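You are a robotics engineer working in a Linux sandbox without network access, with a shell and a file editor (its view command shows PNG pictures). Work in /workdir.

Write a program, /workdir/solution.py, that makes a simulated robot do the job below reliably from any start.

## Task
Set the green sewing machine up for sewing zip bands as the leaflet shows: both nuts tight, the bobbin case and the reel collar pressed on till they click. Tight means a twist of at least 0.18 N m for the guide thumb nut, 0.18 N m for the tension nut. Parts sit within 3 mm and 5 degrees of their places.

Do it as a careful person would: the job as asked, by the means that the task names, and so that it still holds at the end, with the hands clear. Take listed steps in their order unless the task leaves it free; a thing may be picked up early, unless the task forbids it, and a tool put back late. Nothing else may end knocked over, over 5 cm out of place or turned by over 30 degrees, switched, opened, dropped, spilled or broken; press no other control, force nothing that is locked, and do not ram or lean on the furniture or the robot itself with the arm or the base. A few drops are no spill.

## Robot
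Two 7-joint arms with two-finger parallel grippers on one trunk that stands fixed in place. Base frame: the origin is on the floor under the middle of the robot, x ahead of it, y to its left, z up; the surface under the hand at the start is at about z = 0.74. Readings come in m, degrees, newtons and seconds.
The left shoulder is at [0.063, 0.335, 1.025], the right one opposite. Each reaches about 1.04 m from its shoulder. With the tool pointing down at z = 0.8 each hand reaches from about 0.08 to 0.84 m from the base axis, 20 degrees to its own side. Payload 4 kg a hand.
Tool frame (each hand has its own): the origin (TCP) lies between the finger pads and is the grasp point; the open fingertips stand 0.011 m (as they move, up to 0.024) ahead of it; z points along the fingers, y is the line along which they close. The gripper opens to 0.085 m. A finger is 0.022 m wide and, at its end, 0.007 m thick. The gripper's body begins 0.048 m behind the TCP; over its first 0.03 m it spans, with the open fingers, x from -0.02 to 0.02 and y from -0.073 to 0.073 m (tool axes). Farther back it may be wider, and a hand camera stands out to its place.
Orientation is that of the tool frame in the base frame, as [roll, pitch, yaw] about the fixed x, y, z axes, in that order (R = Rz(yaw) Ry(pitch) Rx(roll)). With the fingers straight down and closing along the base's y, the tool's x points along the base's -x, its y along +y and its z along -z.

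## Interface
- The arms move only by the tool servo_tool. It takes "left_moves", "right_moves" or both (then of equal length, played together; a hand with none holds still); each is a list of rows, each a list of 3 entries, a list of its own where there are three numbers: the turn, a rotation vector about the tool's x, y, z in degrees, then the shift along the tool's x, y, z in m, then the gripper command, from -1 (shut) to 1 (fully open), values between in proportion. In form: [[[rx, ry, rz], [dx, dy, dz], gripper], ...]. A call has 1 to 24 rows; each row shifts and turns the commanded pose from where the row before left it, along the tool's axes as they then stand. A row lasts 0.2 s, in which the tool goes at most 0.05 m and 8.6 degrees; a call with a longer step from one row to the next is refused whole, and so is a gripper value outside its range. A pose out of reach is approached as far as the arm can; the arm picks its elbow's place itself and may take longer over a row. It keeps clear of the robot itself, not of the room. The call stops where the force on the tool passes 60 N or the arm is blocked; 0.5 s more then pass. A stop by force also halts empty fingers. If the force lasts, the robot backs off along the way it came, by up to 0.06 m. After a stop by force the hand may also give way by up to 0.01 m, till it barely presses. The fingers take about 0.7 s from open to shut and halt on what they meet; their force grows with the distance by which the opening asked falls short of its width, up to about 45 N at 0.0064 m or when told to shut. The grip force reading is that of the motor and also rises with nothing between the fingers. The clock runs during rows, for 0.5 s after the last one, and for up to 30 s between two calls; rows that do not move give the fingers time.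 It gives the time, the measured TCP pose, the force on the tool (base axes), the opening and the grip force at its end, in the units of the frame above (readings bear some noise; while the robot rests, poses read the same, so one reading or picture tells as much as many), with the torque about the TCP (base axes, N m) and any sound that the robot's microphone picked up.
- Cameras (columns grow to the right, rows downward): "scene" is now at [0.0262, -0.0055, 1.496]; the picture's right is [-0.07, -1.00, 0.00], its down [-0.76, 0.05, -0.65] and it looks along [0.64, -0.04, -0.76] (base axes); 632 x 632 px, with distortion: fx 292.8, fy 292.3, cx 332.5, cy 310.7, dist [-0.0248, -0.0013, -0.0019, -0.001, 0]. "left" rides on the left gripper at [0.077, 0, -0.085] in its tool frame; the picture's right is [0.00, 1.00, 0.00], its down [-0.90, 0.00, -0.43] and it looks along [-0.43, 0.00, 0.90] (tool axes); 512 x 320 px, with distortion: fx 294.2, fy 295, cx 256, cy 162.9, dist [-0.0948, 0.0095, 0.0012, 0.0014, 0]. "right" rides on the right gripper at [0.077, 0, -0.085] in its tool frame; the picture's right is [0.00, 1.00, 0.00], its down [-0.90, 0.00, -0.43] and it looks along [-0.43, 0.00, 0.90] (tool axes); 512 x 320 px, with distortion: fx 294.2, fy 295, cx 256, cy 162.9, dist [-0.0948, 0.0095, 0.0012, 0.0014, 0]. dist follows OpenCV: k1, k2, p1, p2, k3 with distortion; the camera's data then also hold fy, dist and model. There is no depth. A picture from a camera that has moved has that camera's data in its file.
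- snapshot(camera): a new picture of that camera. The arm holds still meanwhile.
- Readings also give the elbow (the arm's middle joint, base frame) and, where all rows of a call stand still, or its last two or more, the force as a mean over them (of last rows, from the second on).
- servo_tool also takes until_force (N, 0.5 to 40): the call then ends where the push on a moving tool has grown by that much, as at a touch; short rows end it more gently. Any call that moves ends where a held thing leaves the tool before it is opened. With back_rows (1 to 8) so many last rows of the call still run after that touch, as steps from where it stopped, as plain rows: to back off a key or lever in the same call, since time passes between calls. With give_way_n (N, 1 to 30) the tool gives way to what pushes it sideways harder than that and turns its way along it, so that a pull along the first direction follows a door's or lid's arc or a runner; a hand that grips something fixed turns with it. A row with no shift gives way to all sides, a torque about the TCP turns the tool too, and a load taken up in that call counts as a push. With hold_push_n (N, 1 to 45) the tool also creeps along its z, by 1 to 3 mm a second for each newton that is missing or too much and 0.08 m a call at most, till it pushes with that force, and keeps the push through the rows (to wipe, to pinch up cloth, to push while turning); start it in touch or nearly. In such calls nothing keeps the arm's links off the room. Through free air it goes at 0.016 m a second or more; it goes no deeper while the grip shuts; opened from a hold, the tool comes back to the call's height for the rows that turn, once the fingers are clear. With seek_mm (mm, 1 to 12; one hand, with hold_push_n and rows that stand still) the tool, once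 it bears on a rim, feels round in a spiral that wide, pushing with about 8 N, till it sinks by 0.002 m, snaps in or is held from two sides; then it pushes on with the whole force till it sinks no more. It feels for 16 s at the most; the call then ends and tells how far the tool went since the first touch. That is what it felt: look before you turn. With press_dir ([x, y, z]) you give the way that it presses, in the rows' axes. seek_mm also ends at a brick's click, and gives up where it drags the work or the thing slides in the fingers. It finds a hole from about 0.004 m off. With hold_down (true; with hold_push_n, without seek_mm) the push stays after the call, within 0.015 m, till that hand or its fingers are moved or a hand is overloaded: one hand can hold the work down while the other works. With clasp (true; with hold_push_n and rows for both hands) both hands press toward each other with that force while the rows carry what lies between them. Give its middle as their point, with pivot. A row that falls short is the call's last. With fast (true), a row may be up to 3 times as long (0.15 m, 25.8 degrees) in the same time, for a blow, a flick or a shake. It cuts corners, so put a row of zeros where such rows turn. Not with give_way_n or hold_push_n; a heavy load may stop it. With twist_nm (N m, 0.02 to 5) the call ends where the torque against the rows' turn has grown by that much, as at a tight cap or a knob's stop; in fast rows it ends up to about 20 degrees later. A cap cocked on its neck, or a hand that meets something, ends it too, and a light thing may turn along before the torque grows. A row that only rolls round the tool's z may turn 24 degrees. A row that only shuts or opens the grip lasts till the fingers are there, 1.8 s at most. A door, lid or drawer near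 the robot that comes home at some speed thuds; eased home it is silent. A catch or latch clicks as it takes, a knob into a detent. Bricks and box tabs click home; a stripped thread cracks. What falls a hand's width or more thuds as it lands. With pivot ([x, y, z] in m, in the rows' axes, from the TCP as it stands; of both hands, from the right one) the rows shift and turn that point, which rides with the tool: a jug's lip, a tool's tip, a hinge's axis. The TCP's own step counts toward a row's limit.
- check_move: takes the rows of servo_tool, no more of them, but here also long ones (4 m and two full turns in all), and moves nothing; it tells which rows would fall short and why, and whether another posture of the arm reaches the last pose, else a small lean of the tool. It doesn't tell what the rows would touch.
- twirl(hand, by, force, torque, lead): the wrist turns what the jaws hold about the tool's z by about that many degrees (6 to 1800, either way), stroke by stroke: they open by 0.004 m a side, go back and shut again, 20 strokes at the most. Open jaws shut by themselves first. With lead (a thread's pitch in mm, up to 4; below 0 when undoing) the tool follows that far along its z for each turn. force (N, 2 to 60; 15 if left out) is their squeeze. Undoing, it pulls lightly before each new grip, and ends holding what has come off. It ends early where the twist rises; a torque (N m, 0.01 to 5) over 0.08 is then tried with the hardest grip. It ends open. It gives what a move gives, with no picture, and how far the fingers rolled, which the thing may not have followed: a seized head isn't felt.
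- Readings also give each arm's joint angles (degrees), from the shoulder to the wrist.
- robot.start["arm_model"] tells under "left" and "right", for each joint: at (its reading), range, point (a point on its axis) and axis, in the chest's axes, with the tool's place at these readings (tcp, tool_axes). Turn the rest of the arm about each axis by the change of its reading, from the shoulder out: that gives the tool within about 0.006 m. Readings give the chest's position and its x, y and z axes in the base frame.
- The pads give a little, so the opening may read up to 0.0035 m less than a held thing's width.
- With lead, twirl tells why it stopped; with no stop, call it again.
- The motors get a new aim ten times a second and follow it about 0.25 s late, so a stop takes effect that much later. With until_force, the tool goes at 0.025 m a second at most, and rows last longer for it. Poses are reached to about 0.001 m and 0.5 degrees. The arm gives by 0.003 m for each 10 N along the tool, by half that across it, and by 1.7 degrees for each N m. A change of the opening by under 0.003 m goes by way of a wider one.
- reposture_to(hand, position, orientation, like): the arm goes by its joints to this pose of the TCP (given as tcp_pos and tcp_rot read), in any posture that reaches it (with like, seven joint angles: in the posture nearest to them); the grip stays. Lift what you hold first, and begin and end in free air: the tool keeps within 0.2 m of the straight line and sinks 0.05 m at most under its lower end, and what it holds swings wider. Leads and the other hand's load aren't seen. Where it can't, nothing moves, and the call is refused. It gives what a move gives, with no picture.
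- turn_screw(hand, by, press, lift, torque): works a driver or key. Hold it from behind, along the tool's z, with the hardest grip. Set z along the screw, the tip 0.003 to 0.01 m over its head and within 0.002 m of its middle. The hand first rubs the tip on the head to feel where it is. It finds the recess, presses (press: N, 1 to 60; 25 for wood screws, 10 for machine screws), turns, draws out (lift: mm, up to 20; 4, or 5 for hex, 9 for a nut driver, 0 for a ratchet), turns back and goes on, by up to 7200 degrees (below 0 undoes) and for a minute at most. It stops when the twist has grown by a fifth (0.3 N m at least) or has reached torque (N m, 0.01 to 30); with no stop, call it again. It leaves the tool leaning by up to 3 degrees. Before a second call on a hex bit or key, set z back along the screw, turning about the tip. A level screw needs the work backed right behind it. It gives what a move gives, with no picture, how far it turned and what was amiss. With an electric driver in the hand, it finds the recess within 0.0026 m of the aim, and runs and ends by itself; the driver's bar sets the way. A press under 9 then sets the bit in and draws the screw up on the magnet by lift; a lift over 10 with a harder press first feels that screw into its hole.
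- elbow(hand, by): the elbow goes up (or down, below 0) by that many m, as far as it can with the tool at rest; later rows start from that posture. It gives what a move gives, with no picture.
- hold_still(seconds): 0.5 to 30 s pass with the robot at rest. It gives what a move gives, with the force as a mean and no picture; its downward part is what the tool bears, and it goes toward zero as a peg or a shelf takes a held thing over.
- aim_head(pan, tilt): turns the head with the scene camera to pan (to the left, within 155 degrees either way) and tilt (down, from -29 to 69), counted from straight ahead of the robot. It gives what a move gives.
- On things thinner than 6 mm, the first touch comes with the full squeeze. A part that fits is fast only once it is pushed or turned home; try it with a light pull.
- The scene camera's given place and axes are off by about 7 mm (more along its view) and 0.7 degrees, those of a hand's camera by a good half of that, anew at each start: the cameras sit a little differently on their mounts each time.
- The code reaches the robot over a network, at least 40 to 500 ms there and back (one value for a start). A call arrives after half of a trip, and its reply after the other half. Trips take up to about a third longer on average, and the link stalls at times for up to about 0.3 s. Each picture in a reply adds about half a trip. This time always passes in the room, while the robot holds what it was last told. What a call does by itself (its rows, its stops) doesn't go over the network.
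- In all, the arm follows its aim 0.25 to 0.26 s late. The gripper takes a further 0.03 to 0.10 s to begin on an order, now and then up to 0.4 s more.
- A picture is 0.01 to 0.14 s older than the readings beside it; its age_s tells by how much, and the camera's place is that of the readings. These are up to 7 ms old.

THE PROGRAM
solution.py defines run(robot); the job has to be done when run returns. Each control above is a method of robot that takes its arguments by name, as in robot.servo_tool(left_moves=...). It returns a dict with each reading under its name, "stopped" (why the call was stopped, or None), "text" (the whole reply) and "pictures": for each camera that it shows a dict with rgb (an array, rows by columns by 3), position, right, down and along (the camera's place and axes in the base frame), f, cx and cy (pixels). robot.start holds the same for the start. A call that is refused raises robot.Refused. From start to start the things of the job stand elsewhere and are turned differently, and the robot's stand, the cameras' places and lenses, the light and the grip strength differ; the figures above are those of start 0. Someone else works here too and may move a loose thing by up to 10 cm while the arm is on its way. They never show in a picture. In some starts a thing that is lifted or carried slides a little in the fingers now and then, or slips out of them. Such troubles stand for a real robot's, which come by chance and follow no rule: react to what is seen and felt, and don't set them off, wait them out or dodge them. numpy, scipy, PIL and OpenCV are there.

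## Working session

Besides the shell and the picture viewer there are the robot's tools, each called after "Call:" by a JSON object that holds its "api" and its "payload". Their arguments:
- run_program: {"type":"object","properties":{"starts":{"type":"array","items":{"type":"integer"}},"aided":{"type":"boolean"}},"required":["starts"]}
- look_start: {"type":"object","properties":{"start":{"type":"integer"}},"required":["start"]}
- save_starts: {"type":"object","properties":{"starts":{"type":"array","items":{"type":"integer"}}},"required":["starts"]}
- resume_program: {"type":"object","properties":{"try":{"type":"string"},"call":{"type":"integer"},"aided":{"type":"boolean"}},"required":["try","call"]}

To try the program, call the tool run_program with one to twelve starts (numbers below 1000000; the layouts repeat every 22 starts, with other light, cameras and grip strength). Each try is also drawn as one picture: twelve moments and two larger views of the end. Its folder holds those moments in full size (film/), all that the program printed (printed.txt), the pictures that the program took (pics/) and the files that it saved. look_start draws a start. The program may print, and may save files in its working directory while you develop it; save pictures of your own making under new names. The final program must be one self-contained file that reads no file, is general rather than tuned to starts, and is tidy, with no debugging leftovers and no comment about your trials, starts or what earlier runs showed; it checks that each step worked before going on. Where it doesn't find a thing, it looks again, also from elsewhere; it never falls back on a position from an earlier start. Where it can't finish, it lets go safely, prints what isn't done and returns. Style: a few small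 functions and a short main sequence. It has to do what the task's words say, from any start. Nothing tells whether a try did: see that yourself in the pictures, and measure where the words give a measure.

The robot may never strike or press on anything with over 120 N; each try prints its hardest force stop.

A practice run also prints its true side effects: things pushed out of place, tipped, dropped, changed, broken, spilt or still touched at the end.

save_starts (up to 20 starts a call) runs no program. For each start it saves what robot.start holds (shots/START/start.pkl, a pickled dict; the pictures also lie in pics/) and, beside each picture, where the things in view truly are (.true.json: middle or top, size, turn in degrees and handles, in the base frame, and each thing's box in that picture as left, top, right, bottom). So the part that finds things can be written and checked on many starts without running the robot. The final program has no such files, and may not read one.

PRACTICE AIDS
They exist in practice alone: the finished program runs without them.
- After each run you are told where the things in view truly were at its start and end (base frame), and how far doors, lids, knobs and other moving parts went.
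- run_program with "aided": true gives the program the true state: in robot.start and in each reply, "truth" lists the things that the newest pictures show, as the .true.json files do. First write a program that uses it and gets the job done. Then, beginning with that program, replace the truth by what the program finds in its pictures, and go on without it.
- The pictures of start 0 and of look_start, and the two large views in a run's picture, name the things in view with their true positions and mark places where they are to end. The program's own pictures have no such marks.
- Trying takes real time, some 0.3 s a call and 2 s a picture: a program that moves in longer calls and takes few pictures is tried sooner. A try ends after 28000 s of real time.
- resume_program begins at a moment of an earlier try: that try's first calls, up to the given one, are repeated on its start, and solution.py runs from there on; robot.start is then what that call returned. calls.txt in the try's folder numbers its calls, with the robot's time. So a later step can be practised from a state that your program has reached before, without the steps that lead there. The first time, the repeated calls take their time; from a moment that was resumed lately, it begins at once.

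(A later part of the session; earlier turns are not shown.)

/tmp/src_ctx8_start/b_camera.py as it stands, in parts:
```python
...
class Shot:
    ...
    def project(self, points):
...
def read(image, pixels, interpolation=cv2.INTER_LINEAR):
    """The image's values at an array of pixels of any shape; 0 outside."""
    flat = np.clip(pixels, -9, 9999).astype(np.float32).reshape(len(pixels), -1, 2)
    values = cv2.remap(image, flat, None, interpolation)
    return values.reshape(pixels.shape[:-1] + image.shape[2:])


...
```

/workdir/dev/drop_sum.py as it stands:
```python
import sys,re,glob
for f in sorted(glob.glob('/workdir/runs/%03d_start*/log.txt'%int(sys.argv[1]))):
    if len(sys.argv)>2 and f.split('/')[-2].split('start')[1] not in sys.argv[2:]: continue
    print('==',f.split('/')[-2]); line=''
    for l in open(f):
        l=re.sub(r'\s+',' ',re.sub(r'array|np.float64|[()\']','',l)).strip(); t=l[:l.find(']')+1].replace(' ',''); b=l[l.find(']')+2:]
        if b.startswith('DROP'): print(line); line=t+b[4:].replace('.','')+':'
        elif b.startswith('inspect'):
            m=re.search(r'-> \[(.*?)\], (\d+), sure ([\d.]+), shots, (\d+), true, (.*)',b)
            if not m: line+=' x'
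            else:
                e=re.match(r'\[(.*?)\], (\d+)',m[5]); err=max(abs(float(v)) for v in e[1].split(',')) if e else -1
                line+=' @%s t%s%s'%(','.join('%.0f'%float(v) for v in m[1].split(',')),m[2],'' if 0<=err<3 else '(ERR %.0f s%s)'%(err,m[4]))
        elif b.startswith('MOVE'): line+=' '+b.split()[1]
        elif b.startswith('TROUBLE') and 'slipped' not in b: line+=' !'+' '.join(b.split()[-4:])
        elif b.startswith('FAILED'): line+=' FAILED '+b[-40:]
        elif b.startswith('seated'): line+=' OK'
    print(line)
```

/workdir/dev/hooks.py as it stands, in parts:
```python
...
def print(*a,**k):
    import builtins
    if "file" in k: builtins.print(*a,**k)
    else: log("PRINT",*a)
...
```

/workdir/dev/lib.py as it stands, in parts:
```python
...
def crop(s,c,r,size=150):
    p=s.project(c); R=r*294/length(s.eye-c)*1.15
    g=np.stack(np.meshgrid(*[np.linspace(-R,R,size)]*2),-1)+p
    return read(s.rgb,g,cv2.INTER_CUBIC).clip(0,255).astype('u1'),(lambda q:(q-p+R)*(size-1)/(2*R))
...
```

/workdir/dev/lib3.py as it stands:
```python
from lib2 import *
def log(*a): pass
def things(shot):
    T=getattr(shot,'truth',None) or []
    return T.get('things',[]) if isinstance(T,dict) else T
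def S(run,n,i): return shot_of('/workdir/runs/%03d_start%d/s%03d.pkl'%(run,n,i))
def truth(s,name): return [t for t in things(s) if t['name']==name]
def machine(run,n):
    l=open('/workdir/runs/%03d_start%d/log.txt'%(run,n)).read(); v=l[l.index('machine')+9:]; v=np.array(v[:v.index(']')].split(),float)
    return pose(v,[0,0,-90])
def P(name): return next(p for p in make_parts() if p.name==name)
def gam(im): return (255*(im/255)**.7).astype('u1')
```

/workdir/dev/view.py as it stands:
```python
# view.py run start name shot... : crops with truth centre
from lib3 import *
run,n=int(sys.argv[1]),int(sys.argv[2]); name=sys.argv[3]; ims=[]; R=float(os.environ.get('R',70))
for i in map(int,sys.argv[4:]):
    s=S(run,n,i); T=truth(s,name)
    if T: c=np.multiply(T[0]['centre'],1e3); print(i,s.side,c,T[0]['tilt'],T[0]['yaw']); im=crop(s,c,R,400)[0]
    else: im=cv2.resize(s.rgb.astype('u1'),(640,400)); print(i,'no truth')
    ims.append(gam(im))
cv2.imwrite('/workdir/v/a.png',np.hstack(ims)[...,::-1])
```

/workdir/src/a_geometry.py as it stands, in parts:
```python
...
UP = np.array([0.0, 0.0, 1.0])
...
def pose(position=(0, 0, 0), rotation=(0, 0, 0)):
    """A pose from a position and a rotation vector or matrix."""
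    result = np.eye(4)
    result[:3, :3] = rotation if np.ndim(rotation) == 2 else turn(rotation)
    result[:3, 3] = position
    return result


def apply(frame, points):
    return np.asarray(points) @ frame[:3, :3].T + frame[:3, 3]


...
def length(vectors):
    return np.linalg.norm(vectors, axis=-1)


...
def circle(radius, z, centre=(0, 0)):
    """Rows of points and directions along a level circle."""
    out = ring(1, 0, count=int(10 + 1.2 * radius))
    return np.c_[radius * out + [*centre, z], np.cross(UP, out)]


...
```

```bash
cd /workdir && sed -n 276,305p runs/044_start3/log.txt | cut -c1-190; echo ...; sed -n 425,445p runs/044_start3/log.txt | cut -c1-190; grep -l "zip reel shot 237" runs/046*/log.txt; grep -A8 "in hand zip reel shot 237" runs/046*/log.txt | cut -c1-200
```

```text
[3058] MOVE set_down zip reel right w 55.7 lean -45 tilt 88 [700, 56, 777, 162, 41, -25] 16 7.2 0.0 -> [370, -20, 767, 360, 45, 0] 10 0.0 0.0
[3083] hover zip reel support 0.67 [ 0.4  0.4 -0. ]
[3092] gripped off [-0.4  0.6  0.5] opening -0.7 [ 0.1 -0.1  0.2]
[3108] REACH row 1 [-33.3, 14.1, 1.4, 87.6, -0.5, 78.4, 35.0] [69.4, 41.2, -5.6, 130.4, 97.9, 46.7, 12.6] [0.3998, 0.5601, 1.06] [0.369, -0.0203, 0.8129]
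[3134] REACH row 1 [21.2, 22.0, -16.8, 117.2, -16.4, 28.3, 57.7] [-27.2, 13.8, 9.3, 87.7, -2.3, 78.5, 36.6] [0.3723, 0.0243, 0.8915] [0.3995, -0.5605, 1.0611]
[3142] inspect zip reel [380. -19. 741.] -> (array([379.8, -18.8, 740. ]), 0, 'sure 0.77', 'shots', 319, 'true', None)
[3142] MOVE fit zip reel left w 55.7 lean 0 tilt 0 [380, -19, 772, 160, 0, 0] 16 0.2 0.0 -> [552, 142, 786, 246, 0, 0] 10 0.0 0.0
[3154] hover zip reel support 0.81 [-1.1 -0.5 -0. ]
[3162] gripped off [ 1.  -0.5  0.6] opening -1.0 [ 0.  -0.1  0.3]
[3174] REACH row 1 [32.9, 41.6, 20.8, 86.5, -16.9, 55.0, -72.8] [-27.2, 13.9, 9.3, 87.7, -2.3, 78.5, 36.6] [0.5522, 0.1426, 0.8463] [0.3997, -0.5603, 1.0611]
[3177] in hand zip reel shot 322 support 0.56 [-0.6  0.3 -0.2] tilt 0.3 true (array([ 1.3, -0.3, -0.3]), 179, None)
[3182] lowered 3 short 8.7 [ 0.  -1.2  0.1] []
[3183] lowered 3 short 8.7 [0.2 0.  1.1] []
[3185] lowered 8 short 8.7 [-0.3  0.1  0.6] []
[3204] sought short 8.0 [-0.9  0.4] None []
[3205] lowered 3 short 8.1 [ 1.1 -0.8  0.7] []
[3207] lowered 3 short 8.1 [0.1 0.7 0.3] []
[3208] lowered 8 short 8.1 [-0.9 -0.6  0.4] []
[3227] sought short 7.7 [-0.3 -0.5] None []
[3229] lowered 3 short 7.9 [-1.3  0.2  1.3] []
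[3230] lowered 3 short 7.9 [-0.7 -0.7  1. ] []
[3232] lowered 8 short 7.9 [-0.8  0.6  0.3] []
[3251] sought short 7.5 [-1.3 -0.5] None []
[3252] lowered 3 short 7.6 [-0.4  0.4  1.1] []
[3254] lowered 3 short 7.6 [-0.2 -0.2  0. ] []
[3255] lowered 8 short 7.6 [-0.9  0.2  1.2] []
[3274] sought short 7.4 [-0.2 -1.5] None []
[3274] TROUBLE zip reel it does not go onto its seat
[3301] REACH row 1 [12.8, 23.9, -27.8, 117.4, -6.3, 26.4, 48.4] [-27.2, 13.8, 9.3, 87.7, -2.3, 78.5, 36.6] [0.373, 0.0244, 0.8893] [0.3996, -0.5603, 1.0611]
[3310] inspect zip reel [380. -20. 740.] -> (array([379.9, -20.2, 740. ]), 0, 'sure 0.79', 'shots', 323, 'true', (array([ 0.1, -0.8,  0. ]), 180, None))
...
[4134] REACH row 1 [38.7, 39.1, -13.7, 98.5, 12.7, 43.9, -4.5] [-27.2, 13.8, 9.4, 87.7, -2.3, 78.5, 36.6] [0.3799, -0.0205, 0.8174] [0.3996, -0.5603, 1.0611]
[4149] REACH row 1 [10.5, 24.6, -31.3, 116.7, -1.9, 27.1, 43.6] [-27.2, 13.8, 9.4, 87.7, -2.3, 78.5, 36.6] [0.3741, 0.0232, 0.8907] [0.3996, -0.5603, 1.0611]
[4159] REACH row 1 [53.2, 34.3, -13.9, 92.8, 26.1, 60.3, 60.7] [-27.2, 13.9, 9.4, 87.7, -2.3, 78.5, 36.6] [0.3478, -0.0469, 0.8904] [0.3996, -0.5603, 1.0611]
[4161] inspect zip reel [380. -20. 740.] -> (array([380.7, -20.6, 740. ]), 0, 'sure 0.77', 'shots', 343, 'true', None)
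[4161] MOVE fit zip reel left w 55.7 lean 0 tilt 0 [381, -21, 772, 146, 0, 0] 16 0.1 0.0 -> [552, 142, 786, 246, 0, 0] 10 0.0 0.0
[4172] hover zip reel support 0.82 [-1.  -0.4 -0. ]
[4181] gripped off [ 0.  -0.2  0.5] opening -0.3 [0.1 0.4 0.2]
[4193] REACH row 1 [26.4, 40.8, 9.5, 86.2, -7.7, 53.6, -80.3] [-27.2, 13.9, 9.4, 87.7, -2.3, 78.5, 36.6] [0.5519, 0.1419, 0.846] [0.3997, -0.5603, 1.061]
[4197] in hand zip reel shot 346 support 0.56 [-0.5  0.3 -0.1] tilt 0.4 true (array([ 0.8, -0.2, -0. ]), 180, None)
[4202] lowered 3 short 8.8 [-0.4 -0.6  0.7] []
[4203] lowered 3 short 8.8 [ 0.  -0.1  1. ] []
[4205] lowered 8 short 8.8 [-0.4  0.6  1.2] []
[4224] sought short 8.2 [-0.3 -0.3] None []
[4225] lowered 3 short 8.3 [-0.1 -0.1  0.3] []
[4227] lowered 3 short 8.3 [0.4 0.2 0.8] []
[4228] lowered 8 short 8.3 [-0.2  0.   2. ] []
[4247] sought short 8.2 [ 0.3 -0.6] None []
[4249] lowered 3 short 8.2 [-2.7 -1.3  1.5] []
[4250] lowered 3 short 8.2 [-2.9 -1.8  0.8] []
[4252] lowered 8 short 8.1 [-2.9 -1.8  2.3] []
[4266] sought short 0.3 [-0.1 -1. ] stopped in row 3 (left hand): it sank and bears again, or is held from two sides; the commanded pose is now the measured one []
runs/046_start4/log.txt
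runs/046_start4/log.txt:[2461] in hand zip reel shot 237 support 0.63 [ 0.2  0.5 -0.4] tilt 0.4 true (array([ 0.7, -0.3,  0.5]), 180, None)
runs/046_start4/log.txt-[2463] lowered 3 short 42.7 [-1.9 -0.4  1.3] []
runs/046_start4/log.txt-[2465] lowered 3 short 41.8 [-2.7 -0.1  0.7] []
runs/046_start4/log.txt-[2468] lowered 8 short -0.0 [-0.3  1.   1.1] []
runs/046_start4/log.txt-[2474] seated zip reel support 0.69 [ 1.4 -0.3  0.3] tilt 0.1 [] true (array([ 1. , -0.2,  0. ]), 180, None)
runs/046_start4/log.txt-[2486] inspect reel collar [788. 243. 741.] -> (array([788.9, 243. , 740. ]), 0, 'sure 0.83', 'shots', 239, 'true', (array([-0.9,  0. , -0.6]), 0, None))
runs/046_start4/log.txt-[2486] MOVE fit reel collar left w 27.4 lean -12 tilt 0 [788, 242, 771, 40, 9, 8] 16 0.0 0.0 -> [602, 193, 816, 268, 0, -12] 10 0.0 0.0
runs/046_start4/log.txt-[2500] hover reel collar support 0.93 [-1.   0.3 -0. ]
runs/046_start4/log.txt-[2507] gripped off [ 0.3 -0.7  0.4] opening 0.3 [-0.4  0.   1.4]
```

```bash
cd /workdir && grep -n -A12 "in hand bay cover" runs/046_start4/log.txt | cut -c1-200; python dev/drop_sum.py 46 4 7 | cut -c1-260; cat dev/only.py
```

```text
== 046_start4
 @709,430,740 t0 fit
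[181] bobbin case [696 370 842]: @708,392,748 t0 fit OK @577,366,756 t0 fit
[299] large bobbin [612 237 851]: @618,246,744 t22(ERR 4 s33) set_down !where it was seen @618,248,744 t33(ERR 5 s36) set_down !where it was seen @619,236,746 t32 set_down @399,-0,740 t0 fit OK @474,270,740 t0 set_down !where it was seen @404,260,740 t0 set_do
[720] bay cover plate [642 111 834]: @642,96,773 t0 fit OK @411,-321,740 t0 fit
[798] zip guide [ 479 -223 835]: @434,-266,740 t0 fit OK @469,-72,740 t0 fit
[922] guide thumb nut [574 -38 841]: @557,-73,792 t180 set_down @401,-1,752 t86 set_down @401,-1,740 t0 fit @577,-356,756 t0 fit
[1191] tension disc [ 603 -65 1038]: @494,-49,740 t0 fit OK @577,-425,756 t0 fit
[1302] tension disc [ 475 -172 1052]: @412,-221,740 t0 fit OK @675,209,750 t0 fit
[1426] tension spring [ 673 208 1090]: x x x x x x x x x x x x x FAILED the tension spring is nowhere to be seen @717,-361,756 t0 fit
[1970] cone dish [ 658 -251 866]: @657,-251,756 t0 fit OK @905,-316,740 t0 fit
[2054] small thread cone [ 723 -276 950]: @761,-307,768 t96 set_down @404,-3,768 t97 set_down @401,-2,740 t0 fit OK @780,75,740 t0 fit
[2283] zip reel [727 108 862]: @756,103,769 t90 set_down @373,-16,769 t90 set_down @401,-2,740 t0 fit OK @789,243,740 t0 fit
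[2510] reel collar [726 250 853]: @764,249,740 t0 fit OK
== 046_start7
 @739,72,740 t0 fit
[194] bobbin case [593 51 822]: @595,65,763 t24 set_down @398,0,740 t0 fit @566,58,770 t36 @624,120,750 t0 set_down
[397] reel collar [401 1 815]: @566,58,770 t37 !a grip on it @566,58,770 t37 !a grip on it @566,58,770 t37 FAILED FAILED bobbin case no grip three times @512,-315,750 t0 fit
[507] zip guide [501 -71 873]: @466,-70,744 t13 set_down @379,-3,746 t23 set_down @379,-3,747 t24 set_down @380,-3,747 t24 set_down @380,-2,748 t25 set_down @382,0,748 t25 set_down @380,-2,747 t22 set_down @382,-1,747 t23 set_down @381,-1,746 t22 set_down @381
[1358] tension disc [ 601 -86 1032]: @601,-85,951 t0 fit OK @497,-489,756 t0 fit
[1449] tension disc [ 603 -85 1031]: x x @593,-114,776 t0 @593,-113,776 t0 set_down !where it was seen @593,-114,776 t0 set_down !where it was seen @593,-113,776 t0 set_down !where it was seen @593,-113,776 t0 set_down !where it was seen @593,-114,776 t0 set_d
[2164] tension nut [ 602 -87 1070]: x x x x x x x x FAILED ut the tension nut is nowhere to be seen @640,-433,756 t0 fit
[2687] cone dish [ 607 -303 865]: @607,-303,756 t0 fit OK @785,-316,740 t0 fit OK @773,-62,740 t0 fit
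[2853] zip reel [551 140 850]: @553,142,754 t0 fit OK @435,1,740 t0 fit OK
_install0=install
def install(bench,part):
    if part.name in ONLY: _install0(bench,part)
```

```bash
cd /workdir && grep -nE "zip guide|gripped|heard" runs/046_start7/log.txt | sed -n 8,60p | cut -c1-200; echo; grep -nE "tension disc" runs/046_start7/log.txt | sed -n 8,40p | cut -c1-200
```

```text
47:[ 501] gripped off [0.8 0.6 0.5] opening -1.2 [-0.1  0.1  0.3]
48:[ 507] DROP zip guide [501. -71. 873.]
49:[ 512] TROUBLE zip guide it slipped out of the fingers
50:[ 512] PRINT zip guide: it slipped out of the fingers
53:[ 551] inspect zip guide [490. -95. 740.] -> (array([465.9, -70.3, 744.1]), 13, 'sure 0.64', 'shots', 47, 'true', (array([-0.3, -0.5,  0.3]), 12, np.float64(0.7)))
54:[ 551] MOVE set_down zip guide left w 37.2 lean 6 tilt 13 [464, -37, 775, -9, 7, 1] 16 0.6 0.0 -> [404, -24, 770, 225, 4, 4] 10 0.0 0.0
56:[ 564] hover zip guide support 0.58 [-0.1  0.6 -0. ]
57:[ 572] gripped off [-0.2  1.1  0.3] opening -1.2 [-0.1  0.   0.2]
60:[ 611] inspect zip guide [379.  -0. 753.] -> (array([378.8,  -3.2, 746.4]), 23, 'sure 0.68', 'shots', 50, 'true', (array([-0.3,  0.4,  1.3]), 23, np.float64(-0.4)))
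61:[ 611] MOVE set_down zip guide left w 37.2 lean 0 tilt 23 [391, -35, 776, 221, 20, 12] 16 1.3 0.0 -> [404, -24, 769, 225, 0, 0] 10 0.0 0.0
63:[ 622] hover zip guide support 0.67 [-0.1  0.1  0. ]
64:[ 630] gripped off [-0.5  0.4  0.2] opening -1.0 [-0.2  0.1  0.4]
65:[ 658] inspect zip guide [380.  -0. 753.] -> (array([379.3,  -2.8, 747.1]), 24, 'sure 0.68', 'shots', 53, 'true', (array([0.2, 0.2, 0.7]), 24, np.float64(-0.1)))
66:[ 658] MOVE set_down zip guide left w 37.2 lean 0 tilt 24 [393, -34, 776, 225, 20, 14] 16 1.3 0.0 -> [404, -24, 769, 225, 0, 0] 10 0.0 0.0
67:[ 668] hover zip guide support 0.69 [ 0.2 -0.2 -0. ]
68:[ 676] gripped off [ 0.4  0.8 -0.2] opening -1.3 [-0.2 -0.3  0.2]
69:[ 678] TROUBLE zip guide it slipped out of the fingers
70:[ 678] PRINT zip guide: it slipped out of the fingers
72:[ 693] inspect zip guide [379.  -2. 740.] -> (array([380.1,  -3.1, 747.1]), 24, 'sure 0.71', 'shots', 56, 'true', (array([-0.6, -0.5,  0.7]), 24, np.float64(-0.4)))
73:[ 693] MOVE set_down zip guide left w 37.2 lean 0 tilt 24 [394, -34, 776, 225, 19, 14] 16 1.2 0.0 -> [404, -24, 769, 225, 0, 0] 10 0.0 0.0
75:[ 705] hover zip guide support 0.66 [-0.3 -0.1 -0. ]
76:[ 714] gripped off [ 0.9  0.9 -0. ] opening -0.8 [-0.  0.  0.]
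77:[ 742] inspect zip guide [380.   0. 753.] -> (array([380.5,  -1.7, 747.5]), 25, 'sure 0.69', 'shots', 59, 'true', (array([0.1, 0.1, 0.3]), 23, np.float64(-0.6)))
78:[ 742] MOVE set_down zip guide left w 37.2 lean 0 tilt 25 [394, -33, 777, 224, 20, 14] 16 1.4 0.0 -> [404, -24, 769, 225, 0, 0] 10 0.0 0.0
79:[ 752] hover zip guide support 0.68 [-0.   0.2 -0. ]
80:[ 760] gripped off [0.8 0.7 0.3] opening -1.1 [-0.1  0.1 -0.1]
81:[ 788] inspect zip guide [380.   1. 753.] -> (array([381.7,   0. , 747.5]), 25, 'sure 0.70', 'shots', 62, 'true', (array([-0.1,  0.5,  0.3]), 24, np.float64(0.2)))
82:[ 788] MOVE set_down zip guide left w 37.2 lean 0 tilt 25 [396, -30, 777, 48, 20, 15] 16 1.6 0.0 -> [404, -24, 769, 45, 0, 0] 10 0.0 0.0
84:[ 804] hover zip guide support 0.62 [-0.2  0.4 -0. ]
85:[ 812] gripped off [-0.7 -0.1 -0.3] opening -1.2 [ 0.1 -0.1 -0.1]
88:[ 843] inspect zip guide [380.  -1. 754.] -> (array([380. ,  -1.8, 746.9]), 22, 'sure 0.65', 'shots', 65, 'true', (array([ 0.2,  0.2, -0.2]), 21, np.float64(0.0)))
89:[ 843] MOVE set_down zip guide left w 37.2 lean 0 tilt 22 [395, -32, 776, 227, 17, 14] 16 1.1 0.0 -> [404, -24, 769, 225, 0, 0] 10 0.0 0.0
91:[ 859] hover zip guide support 0.67 [ 0.3  0.  -0. ]
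92:[ 868] gripped off [ 0.8 -0.4  0.6] opening -1.3 [-0.1 -0.  -0.1]
93:[ 896] inspect zip guide [380.   0. 753.] -> (array([382.1,  -1.2, 746.8]), 23, 'sure 0.66', 'shots', 68, 'true', (array([-0.7,  0.6,  0.9]), 22, np.float64(-0.2)))
94:[ 896] MOVE set_down zip guide left w 37.2 lean 0 tilt 23 [397, -31, 776, 227, 18, 14] 16 1.2 0.0 -> [404, -24, 769, 225, 0, 0] 10 0.0 0.0
96:[ 907] hover zip guide support 0.67 [-0.4  0.3 -0. ]
97:[ 915] gripped off [ 1.1  0.5 -0.3] opening -1.3 [0.  0.2 0. ]
98:[ 943] inspect zip guide [380.   0. 753.] -> (array([381.3,  -0.6, 746.5]), 22, 'sure 0.67', 'shots', 71, 'true', (array([-0.1,  0. ,  1.1]), 22, np.float64(0.4)))
99:[ 943] MOVE set_down zip guide left w 37.2 lean 0 tilt 22 [398, -30, 776, 228, 17, 14] 16 1.1 0.0 -> [404, -24, 769, 225, 0, 0] 10 0.0 0.0
100:[ 952] hover zip guide support 0.66 [ 0.1  0.2 -0. ]
101:[ 962] gripped off [-0.3 -0.2 -0.2] opening -1.1 [-0.1 -0.2 -0.1]
102:[ 990] inspect zip guide [379.  -0. 753.] -> (array([381. ,  -0.1, 746.4]), 22, 'sure 0.68', 'shots', 74, 'true', (array([ 0.3, -0.6,  0.2]), 21, np.float64(-0.4)))
103:[ 990] MOVE set_down zip guide left w 37.2 lean 0 tilt 22 [397, -29, 776, 228, 17, 13] 16 1.3 0.0 -> [404, -24, 769, 225, 0, 0] 10 0.0 0.0
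104:[ 998] hover zip guide support 0.71 [ 0.1 -0.3  0. ]
105:[1006] gripped off [0.2 0.1 0.1] opening -1.3 [-0.   0.   0.3]
106:[1034] inspect zip guide [380.   0. 753.] -> (array([382.3,  -1.1, 745.7]), 20, 'sure 0.67', 'shots', 77, 'true', (array([-0.1,  0.3,  0.9]), 20, np.float64(-0.0)))
107:[1034] MOVE set_down zip guide left w 37.2 lean 0 tilt 20 [397, -31, 775, 225, 16, 12] 16 1.0 0.0 -> [404, -24, 769, 225, 0, 0] 10 0.0 0.0
108:[1044] hover zip guide support 0.65 [-0.1 -0.3 -0. ]
109:[1053] gripped off [0.1 0.6 0.4] opening -1.3 [-0.2  0.  -0.1]
110:[1081] inspect zip guide [380.   1. 752.] -> (array([380.6,  -0.1, 745.8]), 20, 'sure 0.66', 'shots', 80, 'true', (array([-0.5,  0.3,  0.8]), 19, np.float64(0.1)))
111:[1081] MOVE set_down zip guide left w 37.2 lean 0 tilt 20 [397, -30, 775, 226, 16, 12] 16 1.1 0.0 -> [404, -24, 769, 225, 0, 0] 10 0.0 0.0
112:[1091] hover zip guide support 0.70 [ 0.2  0.1 -0. ]

155:[1374] MOVE fit tension disc right w 32 lean 0 tilt 0 [601, -85, 975, 270, 0, 0] 10 0.4 0.0 -> [601, -85, 975, 270, 0, 0] 10 0.4 0.0
156:[1386] hover tension disc support 0.73 [ 0.7 -0.9  0. ]
158:[1402] seated tension disc support 0.67 [-0.3 -0.6  0.9] tilt 0.3 [] true (array([-0.6,  0.4, -0.4]), 0, None)
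159:[1418] inspect tension disc [ 498. -489.  754.] -> (array([ 497.1, -488.6,  756. ]), 0, 'sure 0.76', 'shots', 105, 'true', (array([-0.2,  0.6, -0.4]), 0, None))
160:[1418] MOVE fit tension disc right w 32 lean 0 tilt 0 [497, -489, 780, 30, 0, 0] 16 0.2 0.0 -> [602, -85, 982, 171, 0, 0] 10 0.4 0.0
162:[1434] hover tension disc support 0.83 [1.2 0.5 0. ]
164:[1449] DROP tension disc [ 603.  -85. 1031.]
166:[1453] TROUBLE tension disc it slipped out of the fingers
167:[1453] PRINT tension disc: it slipped out of the fingers
169:[1466] inspect tension disc [602. -85. 958.] -> None
170:[1466] inspect tension disc [603. -85. 951.] -> None
172:[1606] inspect tension disc [ 592. -112.  773.] -> (array([ 593.3, -113.9,  775.7]), 0, 'sure 0.85', 'shots', 130, 'true', (array([ 0.7, -0.1, -0.1]), 0, None))
174:[1617] inspect tension disc [ 593. -114.  776.] -> (array([ 593.4, -113.3,  775.7]), 0, 'sure 0.83', 'shots', 132, 'true', (array([ 0.5, -0.7, -0.1]), 0, None))
175:[1617] MOVE set_down tension disc right w 32 lean -45 tilt 0 [581, -111, 802, 350, 44, -8] 16 11.1 0.0 -> [328, 0, 766, 360, 45, 0] 10 0.0 0.0
176:[1632] hover tension disc support 0.56 [ 3.1 -1.   0. ]
177:[1632] TROUBLE tension disc it is no longer where it was seen
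178:[1632] PRINT tension disc: it is no longer where it was seen
180:[1653] inspect tension disc [ 593. -113.  776.] -> (array([ 592.9, -113.5,  775.7]), 0, 'sure 0.79', 'shots', 135, 'true', (array([ 1.1, -0.5, -0.1]), 0, None))
181:[1653] MOVE set_down tension disc right w 32 lean -45 tilt 0 [581, -111, 802, 350, 44, -8] 16 25.4 0.0 -> [328, 0, 766, 360, 45, 0] 10 0.0 0.0
182:[1668] hover tension disc support 0.14 [0.8 0.8 0. ]
183:[1668] TROUBLE tension disc it is no longer where it was seen
184:[1668] PRINT tension disc: it is no longer where it was seen
186:[1690] inspect tension disc [ 593. -114.  776.] -> (array([ 593.3, -113.3,  775.7]), 0, 'sure 0.82', 'shots', 138, 'true', (array([ 0.7, -0.7, -0.1]), 0, None))
187:[1690] MOVE set_down tension disc right w 32 lean -45 tilt 0 [581, -111, 802, 350, 44, -8] 16 40.9 0.0 -> [328, 0, 766, 360, 45, 0] 10 0.0 0.0
188:[1705] hover tension disc support 0.57 [ 2.9 -1.1  0. ]
189:[1705] TROUBLE tension disc it is no longer where it was seen
190:[1705] PRINT tension disc: it is no longer where it was seen
192:[1728] inspect tension disc [ 593. -113.  776.] -> (array([ 593.3, -113.3,  775.7]), 0, 'sure 0.82', 'shots', 141, 'true', (array([ 0.6, -0.7, -0.1]), 0, None))
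193:[1728] MOVE set_down tension disc right w 32 lean -45 tilt 0 [581, -111, 802, 350, 44, -8] 16 56.0 0.0 -> [328, 0, 766, 360, 45, 0] 10 0.0 0.0
194:[1742] hover tension disc support 0.56 [ 3.  -0.8  0. ]
195:[1742] TROUBLE tension disc it is no longer where it was seen
196:[1742] PRINT tension disc: it is no longer where it was seen
198:[1764] inspect tension disc [ 593. -113.  776.] -> (array([ 593.3, -113.5,  775.7]), 0, 'sure 0.81', 'shots', 144, 'true', (array([ 0.6, -0.5, -0.1]), 0, None))
```

```bash
cd /workdir && grep -n -B1 -A14 "DROP bay cover" runs/046_start4/log.txt | cut -c1-200; R=70 python dev/view.py 044 3 'zip reel' 322 323 326 346
```

```text
88-[ 712] gripped off [ 0.5 -0.6  0.5] opening 0.4 [0.2 0.4 0.6]
89:[ 720] DROP bay cover plate [642. 111. 834.]
90-[ 722] TROUBLE bay cover plate it slipped out of the fingers
91-[ 722] PRINT bay cover plate: it slipped out of the fingers
92-[ 722] opening 49.7 force [ 0.2 -0.8 -0.5]
93-[ 737] inspect bay cover plate [642.  98. 773.] -> (array([641.9,  96.1, 773. ]), 0, 'sure 0.74', 'shots', 68, 'true', (array([0.1, 0.9, 1.9]), 3, np.float64(0.2)))
94-[ 737] MOVE fit bay cover plate left w 35.4 lean -12 tilt 0 [642, 109, 803, 270, 0, -12] 10 0.0 0.0 -> [642, 109, 803, 270, 0, -12] 10 0.0 0.0
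95-[ 745] hover bay cover plate support 0.42 [ 0.5 -0.6  0. ]
96-[ 752] gripped off [-0.1 -0.1  0.8] opening 0.6 [-0.1 -0.2  0.7]
97-[ 757] seated bay cover plate support 0.47 [0.9 0.6 1.4] tilt 0.4 [] true (array([-0.1, -1.3,  1.9]), 3, np.float64(-0.0))
98-[ 775] inspect zip guide [ 411. -321.  740.] -> (array([ 410.8, -321. ,  740. ]), 0, 'sure 0.70', 'shots', 72, 'true', (array([ 0.4, -0.3,  0.1]), 0, np.float64(-0.2)))
99-[ 775] MOVE fit zip guide right w 37.2 lean -25 tilt 0 [437, -343, 772, 222, -19, -17] 16 0.0 0.0 -> [573, 38, 808, 360, 25, 0] 10 1.5 0.0
100-[ 786] hover zip guide support 0.63 [-0.4  0.6  0. ]
101-[ 795] gripped off [ 1.3 -0.3  0.4] opening -1.2 [-0.   0.2  0.1]
102-[ 798] DROP zip guide [ 479. -223.  835.]
103-[ 801] TROUBLE zip guide it slipped out of the fingers
322 left [552. 143. 829.] 179 -42.0
323 left [380. -21. 755.] 180 -162.0
326 left [552. 143. 828.] 180 -76.0
346 left [552. 143. 829.] 180 145.0
```

View /workdir/v/a.png

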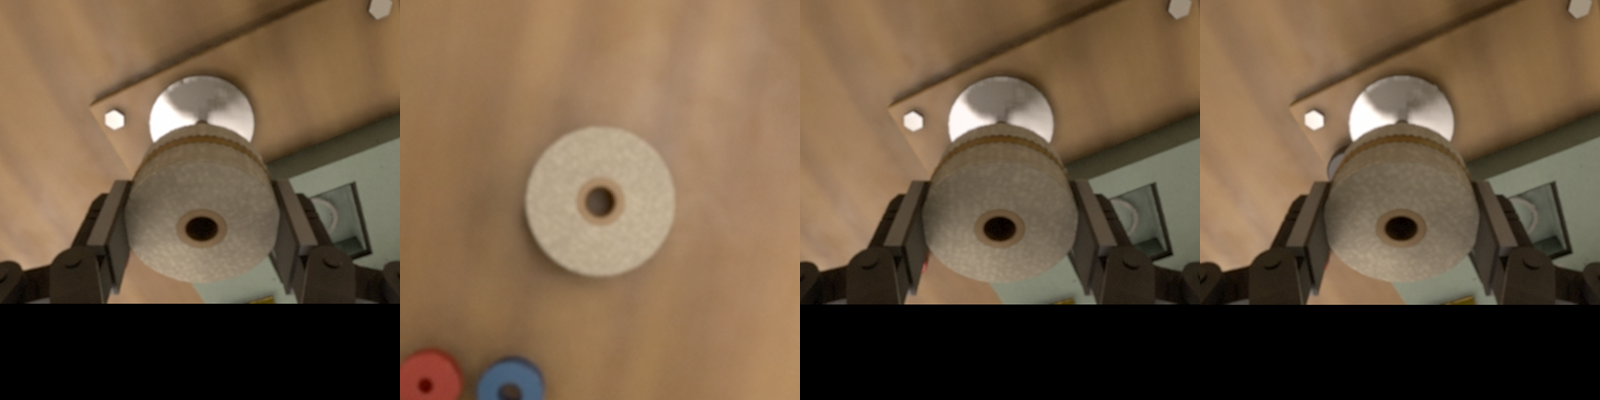

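```bash
cd /workdir && cp v/a.png v/c.png && R=80 python dev/view.py 046 7 'zip guide' 50 51 53 54 && cp v/a.png v/b.png && cp v/c.png v/a.png; sed -n 112,135p runs/046_start7/log.txt | cut -c1-200
```

```text
50 left [376.  -4. 754.] 23 130.0
51 left [376.  -4. 754.] 23 130.0
53 left [377.  -4. 754.] 24 134.0
54 left [377.  -4. 754.] 24 134.0
[1091] hover zip guide support 0.70 [ 0.2  0.1 -0. ]
[1099] gripped off [-0. -0.  0.] opening -1.1 [ 0.1 -0.1  0.1]
[1103] TROUBLE zip guide it slipped out of the fingers
[1103] PRINT zip guide: it slipped out of the fingers
[1103] opening 29.3 force [ 0.   0.  -0.3]
[1116] inspect zip guide [380.  -0. 740.] -> (array([396.9,  -0.3, 746.4]), 22, 'sure 0.67', 'shots', 83, 'true', (array([-0.6,  0.5,  0.3]), 21, np.float64(-0.4)))
[1116] MOVE set_down zip guide left w 37.2 lean 0 tilt 22 [410, -31, 776, 223, 18, 12] 16 1.1 0.0 -> [404, -24, 769, 225, 0, 0] 10 0.0 0.0
[1127] hover zip guide support 0.66 [-0.1 -0.2 -0. ]
[1134] gripped off [-0.4 -0.7  0.1] opening -1.1 [0.1 0.  0.3]
[1138] TROUBLE zip guide it slipped out of the fingers
[1138] PRINT zip guide: it slipped out of the fingers
[1138] opening 29.5 force [ 0.4 -0.1 -0.3]
[1151] inspect zip guide [398.   0. 740.] -> (array([405.5,  -2.7, 746.6]), 23, 'sure 0.72', 'shots', 86, 'true', (array([-0. , -0.1,  1.1]), 22, np.float64(0.1)))
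[1151] MOVE set_down zip guide left w 37.2 lean 0 tilt 23 [417, -34, 776, 221, 19, 12] 16 1.2 0.0 -> [404, -24, 769, 225, 0, 0] 10 0.0 0.0
[1161] REACH row 1 [68.4, 42.7, 15.2, 95.2, 17.9, 44.0, -111.1] [-33.2, 14.1, 1.2, 87.6, -0.2, 78.4, 34.5] [0.4172, -0.0343, 0.8202] [0.4001, -0.5599, 1.0599]
[1163] hover zip guide support 0.66 [-0.   0.1 -0. ]
[1171] gripped off [0.2 0.3 0.4] opening -1.3 [-0.2 -0.1 -0.1]
[1200] inspect zip guide [381.   1. 740.] -> (array([380.8,   0.8, 740. ]), 0, 'sure 0.65', 'shots', 89, 'true', (array([-0.6, -0. ,  0.1]), 0, np.float64(0.1)))
[1200] MOVE fit zip guide left w 37.2 lean -25 tilt 0 [408, -20, 772, 225, -18, -18] 16 0.0 0.0 -> [523, -12, 808, 0, 25, 0] 10 3.2 0.0
[1210] hover zip guide support 0.60 [-0.2 -0.1 -0. ]
[1218] gripped off [0.5 0.4 0.4] opening -1.0 [0.  0.1 0.2]
[1234] REACH row 1 [38.0, 39.4, -12.0, 98.3, 49.0, 34.5, 94.3] [-33.2, 14.1, 1.2, 87.6, -0.2, 78.4, 34.5] [0.5224, -0.0122, 0.8431] [0.4001, -0.5599, 1.0598]
[1238] in hand zip guide shot 92 support 0.64 [ 0.1  0.1 -0.1] tilt 2.0 true (array([-0.1, -0.2, -0.2]), 0, np.float64(0.2))
[1241] lowered 3 short 0.2 [-0.3  0.7  0.7] []
```

View /workdir/v/b.png

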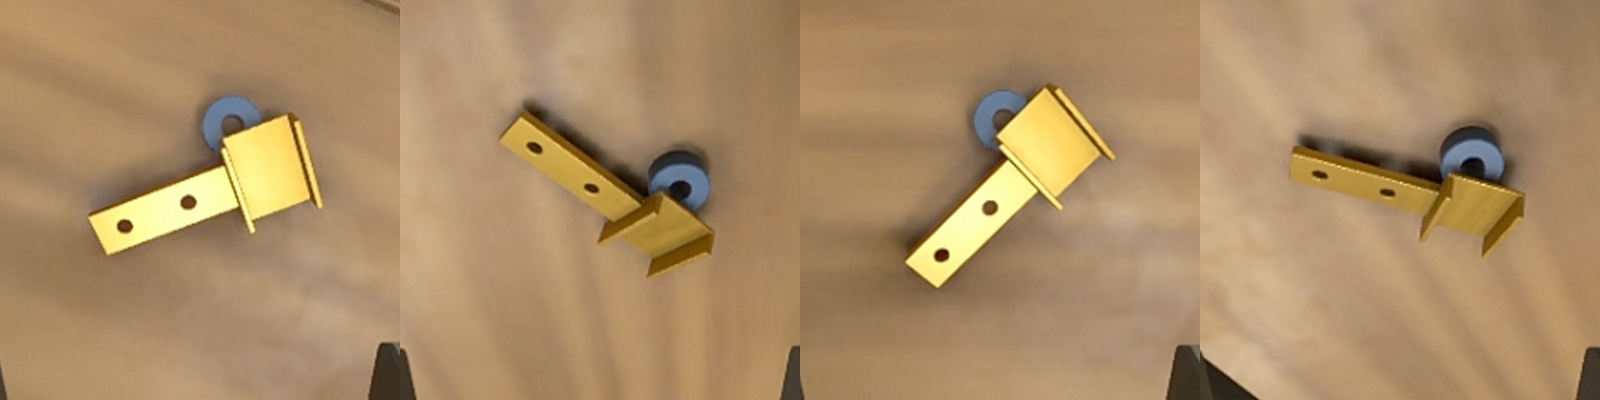

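```bash
cd /workdir && cat dev/lib3.py; grep -HE "in hand (zip reel|large bobbin|tension disc)" runs/046_start{4,10,13,14,17,6,9}/log.txt runs/044_start3/log.txt | sed -E 's/support.*\]\), / /' | cut -c1-120
```

```text
from lib2 import *
def log(*a): pass
def things(shot):
    T=getattr(shot,'truth',None) or []
    return T.get('things',[]) if isinstance(T,dict) else T
def S(run,n,i): return shot_of('/workdir/runs/%03d_start%d/s%03d.pkl'%(run,n,i))
def truth(s,name): return [t for t in things(s) if t['name']==name]
def machine(run,n):
    l=open('/workdir/runs/%03d_start%d/log.txt'%(run,n)).read(); v=l[l.index('machine')+9:]; v=np.array(v[:v.index(']')].split(),float)
    return pose(v,[0,0,-90])
def P(name): return next(p for p in make_parts() if p.name==name)
def gam(im): return (255*(im/255)**.7).astype('u1')
runs/046_start4/log.txt:[ 454] in hand large bobbin shot 45  179, None)
runs/046_start4/log.txt:[1246] in hand tension disc shot 105  180, None)
runs/046_start4/log.txt:[1360] in hand tension disc shot 115  1, None)
runs/046_start4/log.txt:[2461] in hand zip reel shot 237  180, None)
runs/046_start10/log.txt:[1285] in hand tension disc shot 127  180, None)
runs/046_start10/log.txt:[1404] in hand tension disc shot 137  0, None)
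runs/046_start10/log.txt:[2268] in hand zip reel shot 228  0, None)
runs/046_start13/log.txt:[ 406] in hand large bobbin shot 41  0, None)
runs/046_start13/log.txt:[1239] in hand tension disc shot 104  180, None)
runs/046_start13/log.txt:[2006] in hand zip reel shot 165  0, None)
runs/046_start14/log.txt:[ 454] in hand large bobbin shot 47  0, None)
runs/046_start14/log.txt:[1176] in hand tension disc shot 103  180, None)
runs/046_start14/log.txt:[1297] in hand tension disc shot 113  0, None)
runs/046_start14/log.txt:[2058] in hand zip reel shot 184  0, None)
runs/046_start17/log.txt:[ 632] in hand large bobbin shot 53  0, None)
runs/046_start17/log.txt:[1174] in hand tension disc shot 90  0, None)
runs/046_start17/log.txt:[1241] in hand tension disc shot 95  1, None)
runs/046_start17/log.txt:[2407] in hand zip reel shot 200  0, None)
runs/046_start9/log.txt:[ 582] in hand large bobbin shot 50  1, None)
runs/046_start9/log.txt:[2375] in hand zip reel shot 242  0, None)
runs/044_start3/log.txt:[2028] in hand tension disc shot 212  179, None)
runs/044_start3/log.txt:[2163] in hand tension disc shot 222  0, None)
runs/044_start3/log.txt:[3177] in hand zip reel shot 322  179, None)
runs/044_start3/log.txt:[3345] in hand zip reel shot 326  180, None)
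runs/044_start3/log.txt:[3518] in hand zip reel shot 330  180, None)
runs/044_start3/log.txt:[3686] in hand zip reel shot 334  180, None)
runs/044_start3/log.txt:[3853] in hand zip reel shot 338  180, None)
runs/044_start3/log.txt:[4024] in hand zip reel shot 342  180, None)
runs/044_start3/log.txt:[4197] in hand zip reel shot 346  180, None)
```

```bash
cd /workdir && cat > dev/t_flip.py <<'E'
from lib3 import *
rows=[]
def cell(run,n,i,name,R):
    s=S(run,n,i); T=truth(s,name)
    t=min(T,key=lambda t:length(np.multiply(t['centre'],1e3)-s.tool[:3,3])); c=np.multiply(t['centre'],1e3)
    im=np.ascontiguousarray(gam(crop(s,c,R,400)[0])); cv2.putText(im,'%s %d'%(name,t['tilt']),(5,20),0,.6,(255,0,0),2); return im
rows.append(np.hstack([cell(46,4,237,'zip reel',42),cell(44,3,322,'zip reel',42),cell(46,10,228,'zip reel',42),cell(46,13,165,'zip reel',42)]))
rows.append(np.hstack([cell(46,4,45,'large bobbin',22),cell(46,13,41,'large bobbin',22),cell(46,14,47,'large bobbin',22),cell(46,9,50,'large bobbin',22)]))
rows.append(np.hstack([cell(46,4,105,'tension disc',24),cell(46,10,127,'tension disc',24),cell(46,4,115,'tension disc',24),cell(46,10,137,'tension disc',24)]))
cv2.imwrite('/workdir/v/a.png',np.vstack(rows)[...,::-1])
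E
python dev/t_flip.py
```

```text
(no output)
```

View /workdir/v/a.png

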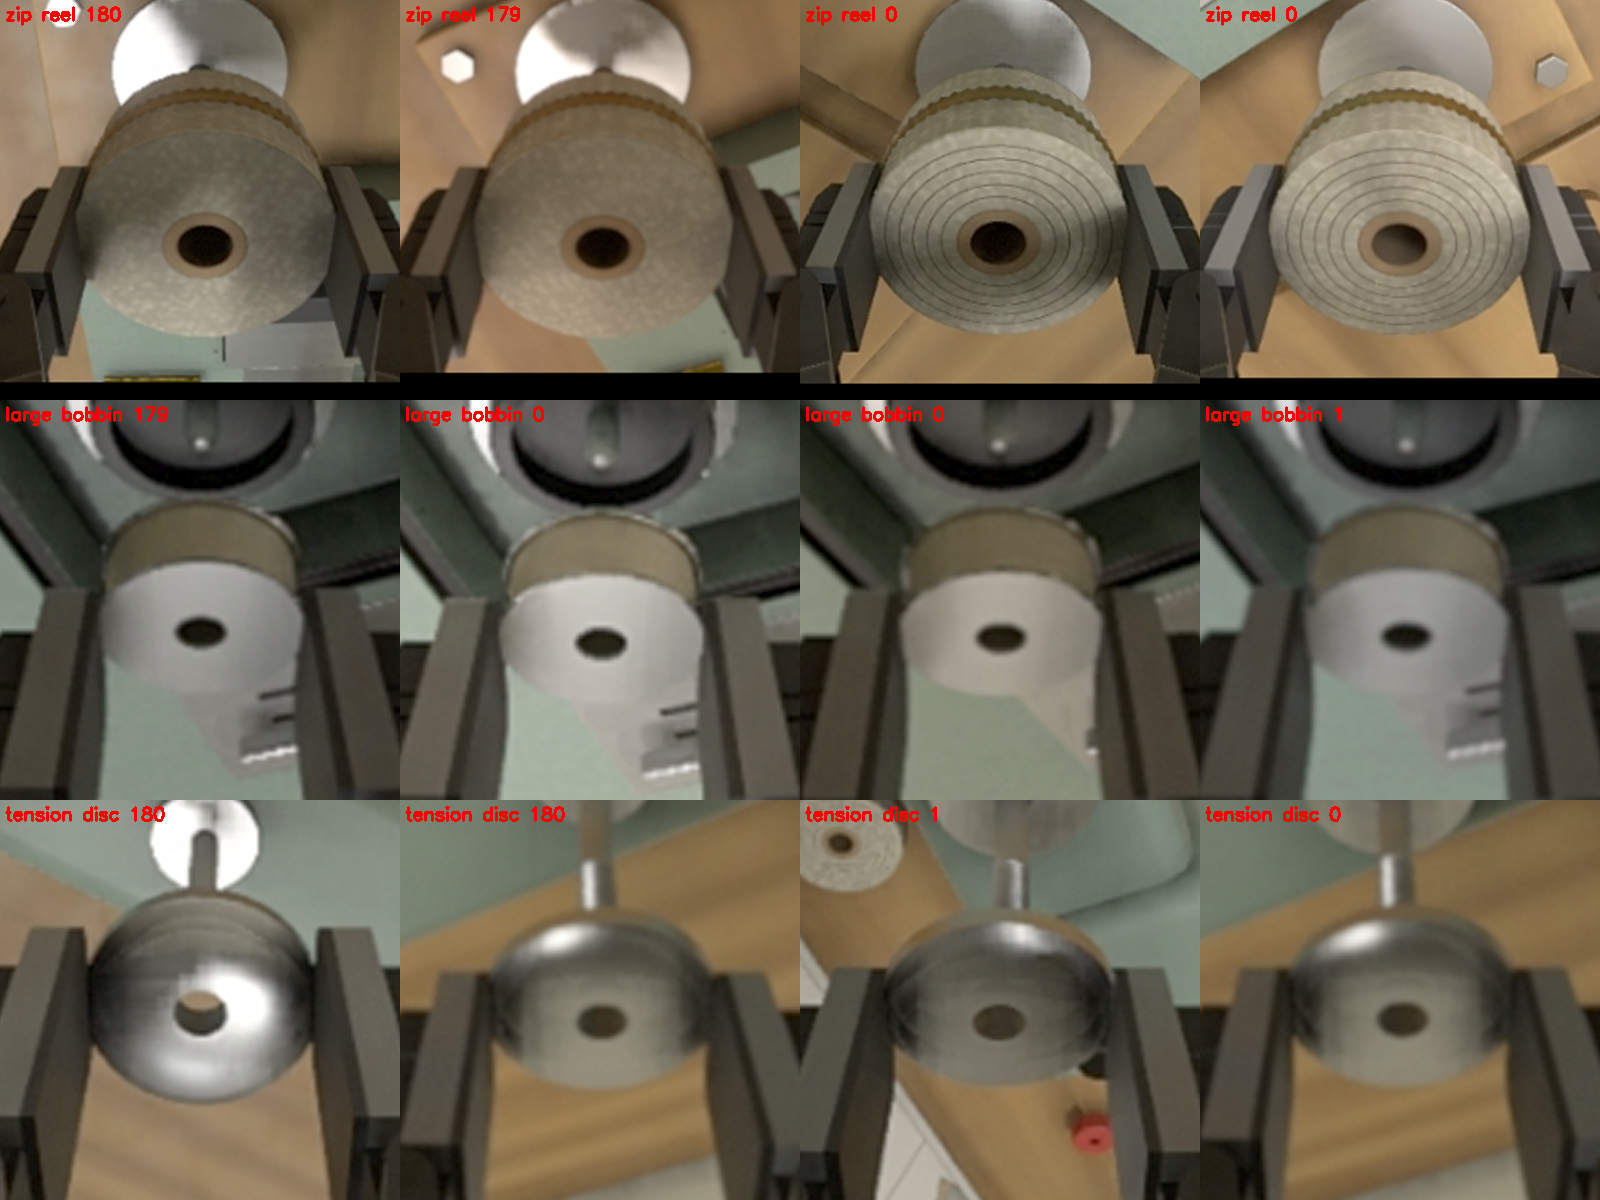

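```bash
cd /workdir && cat > dev/t_wind.py <<'E'
from lib3 import *
import glob,re
part=P('zip reel')
def lines(shot,frame):
    rows=np.vstack([circle(r,30) for r in np.arange(12,25,0.7)])
    pts=apply(frame,rows[:,:3]); px=shot.project(pts); al=shot.project(apply(frame,rows[:,:3]+rows[:,3:]))-px
    al/=length(al)[:,None]
    d=np.c_[al[:,1]**2-al[:,0]**2,-2*al.prod(1)]
    return (read(shot.grain,px)*d).sum(1).mean()
for d in sorted(glob.glob('/workdir/runs/04[3-6]_start*')):
    run,n=map(int,re.findall(r'(\d+)_start(\d+)',d)[0])
    for m in re.finditer(r'in hand zip reel shot (\d+)',open(d+'/log.txt').read()):
        out=[]
        for i in range(int(m.group(1))-3,int(m.group(1))+1):
            s=S(run,n,i); T=truth(s,'zip reel')
            if not T: out.append('   -  '); continue
            c=np.multiply(T[0]['centre'],1e3); fr=pose(c-UP*15); tl=T[0]['tilt']
            out.append('%5.2f@%d'%(lines(s,fr),length(s.eye-c)))
        print(run,n,tl,*out)
E
python dev/t_wind.py
```

```text
43 22 0  0.20@238  0.19@240  0.22@171  0.20@131
43 26 1  0.20@240  0.17@239  0.22@172  0.21@131
43 29 0  0.20@240  0.19@238  0.23@181  0.22@136
43 30 0  0.19@239  0.14@240  0.25@173  0.20@132
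43 31 1  0.20@238  0.17@239  0.23@174  0.21@132
43 32 0  0.14@239  0.10@240  0.22@167  0.21@124
43 36 0  0.12@239  0.05@238  0.25@158  0.21@119
43 38 0  0.16@239  0.14@240  0.22@186  0.21@141
43 39 0  0.18@238  0.15@240  0.23@179  0.22@138
43 40 0  0.19@239  0.15@239  0.22@158  0.18@120
43 43 0  0.19@239  0.15@239  0.24@168  0.21@125
43 46 0  0.19@239  0.19@240  0.23@165  0.20@125
44 0 0  0.19@240  0.21@234  0.22@156  0.20@119
44 1 0  0.19@238  0.15@239  0.23@168  0.20@129
44 3 179    -      -      -    0.00@126
44 3 180  0.02@239  0.02@240  0.01@164  0.00@126
44 3 180  0.01@240  0.02@240 -0.00@164  0.00@126
44 3 180  0.02@240  0.02@241  0.02@164  0.00@126
44 3 180  0.01@240  0.02@239  0.03@165  0.01@126
44 3 180  0.02@239  0.01@240  0.02@164  0.01@125
44 3 180    -      -      -    0.00@126
44 5 0  0.20@239  0.15@239  0.24@155  0.21@118
44 8 0  0.16@239  0.12@239  0.25@171  0.21@131
45 23 0  0.19@239  0.15@240  0.24@165  0.21@127
45 25 0  0.19@239  0.12@240  0.24@168  0.20@128
45 27 0  0.19@242  0.17@240  0.23@178  0.24@135
45 28 0  0.13@239  0.09@240  0.22@181  0.20@140
45 33 0  0.18@241  0.17@240  0.23@179  0.21@133
45 34 0  0.17@238  0.12@240  0.24@166  0.21@125
45 35 0  0.16@240  0.08@241  0.24@166  0.23@127
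45 37 0  0.18@240  0.11@238  0.25@159  0.22@125
45 41 0  0.20@239  0.16@240  0.24@165  0.20@127
45 42 0  0.19@240  0.13@240  0.24@158  0.20@120
45 65 0  0.05@349  0.18@239  0.21@173  0.19@131
45 68 0  0.12@239  0.11@239  0.26@162  0.23@126
46 10 0  0.20@239  0.13@240  0.24@167  0.19@129
46 13 0  0.20@240  0.12@242  0.24@167  0.22@128
46 14 0  0.20@240  0.15@240  0.23@171  0.21@132
46 17 0  0.20@238  0.15@238  0.25@172  0.20@133
46 4 180  0.01@240  0.01@240  0.03@164 -0.01@127
46 9 0  0.14@239  0.12@238  0.23@162  0.22@126
```

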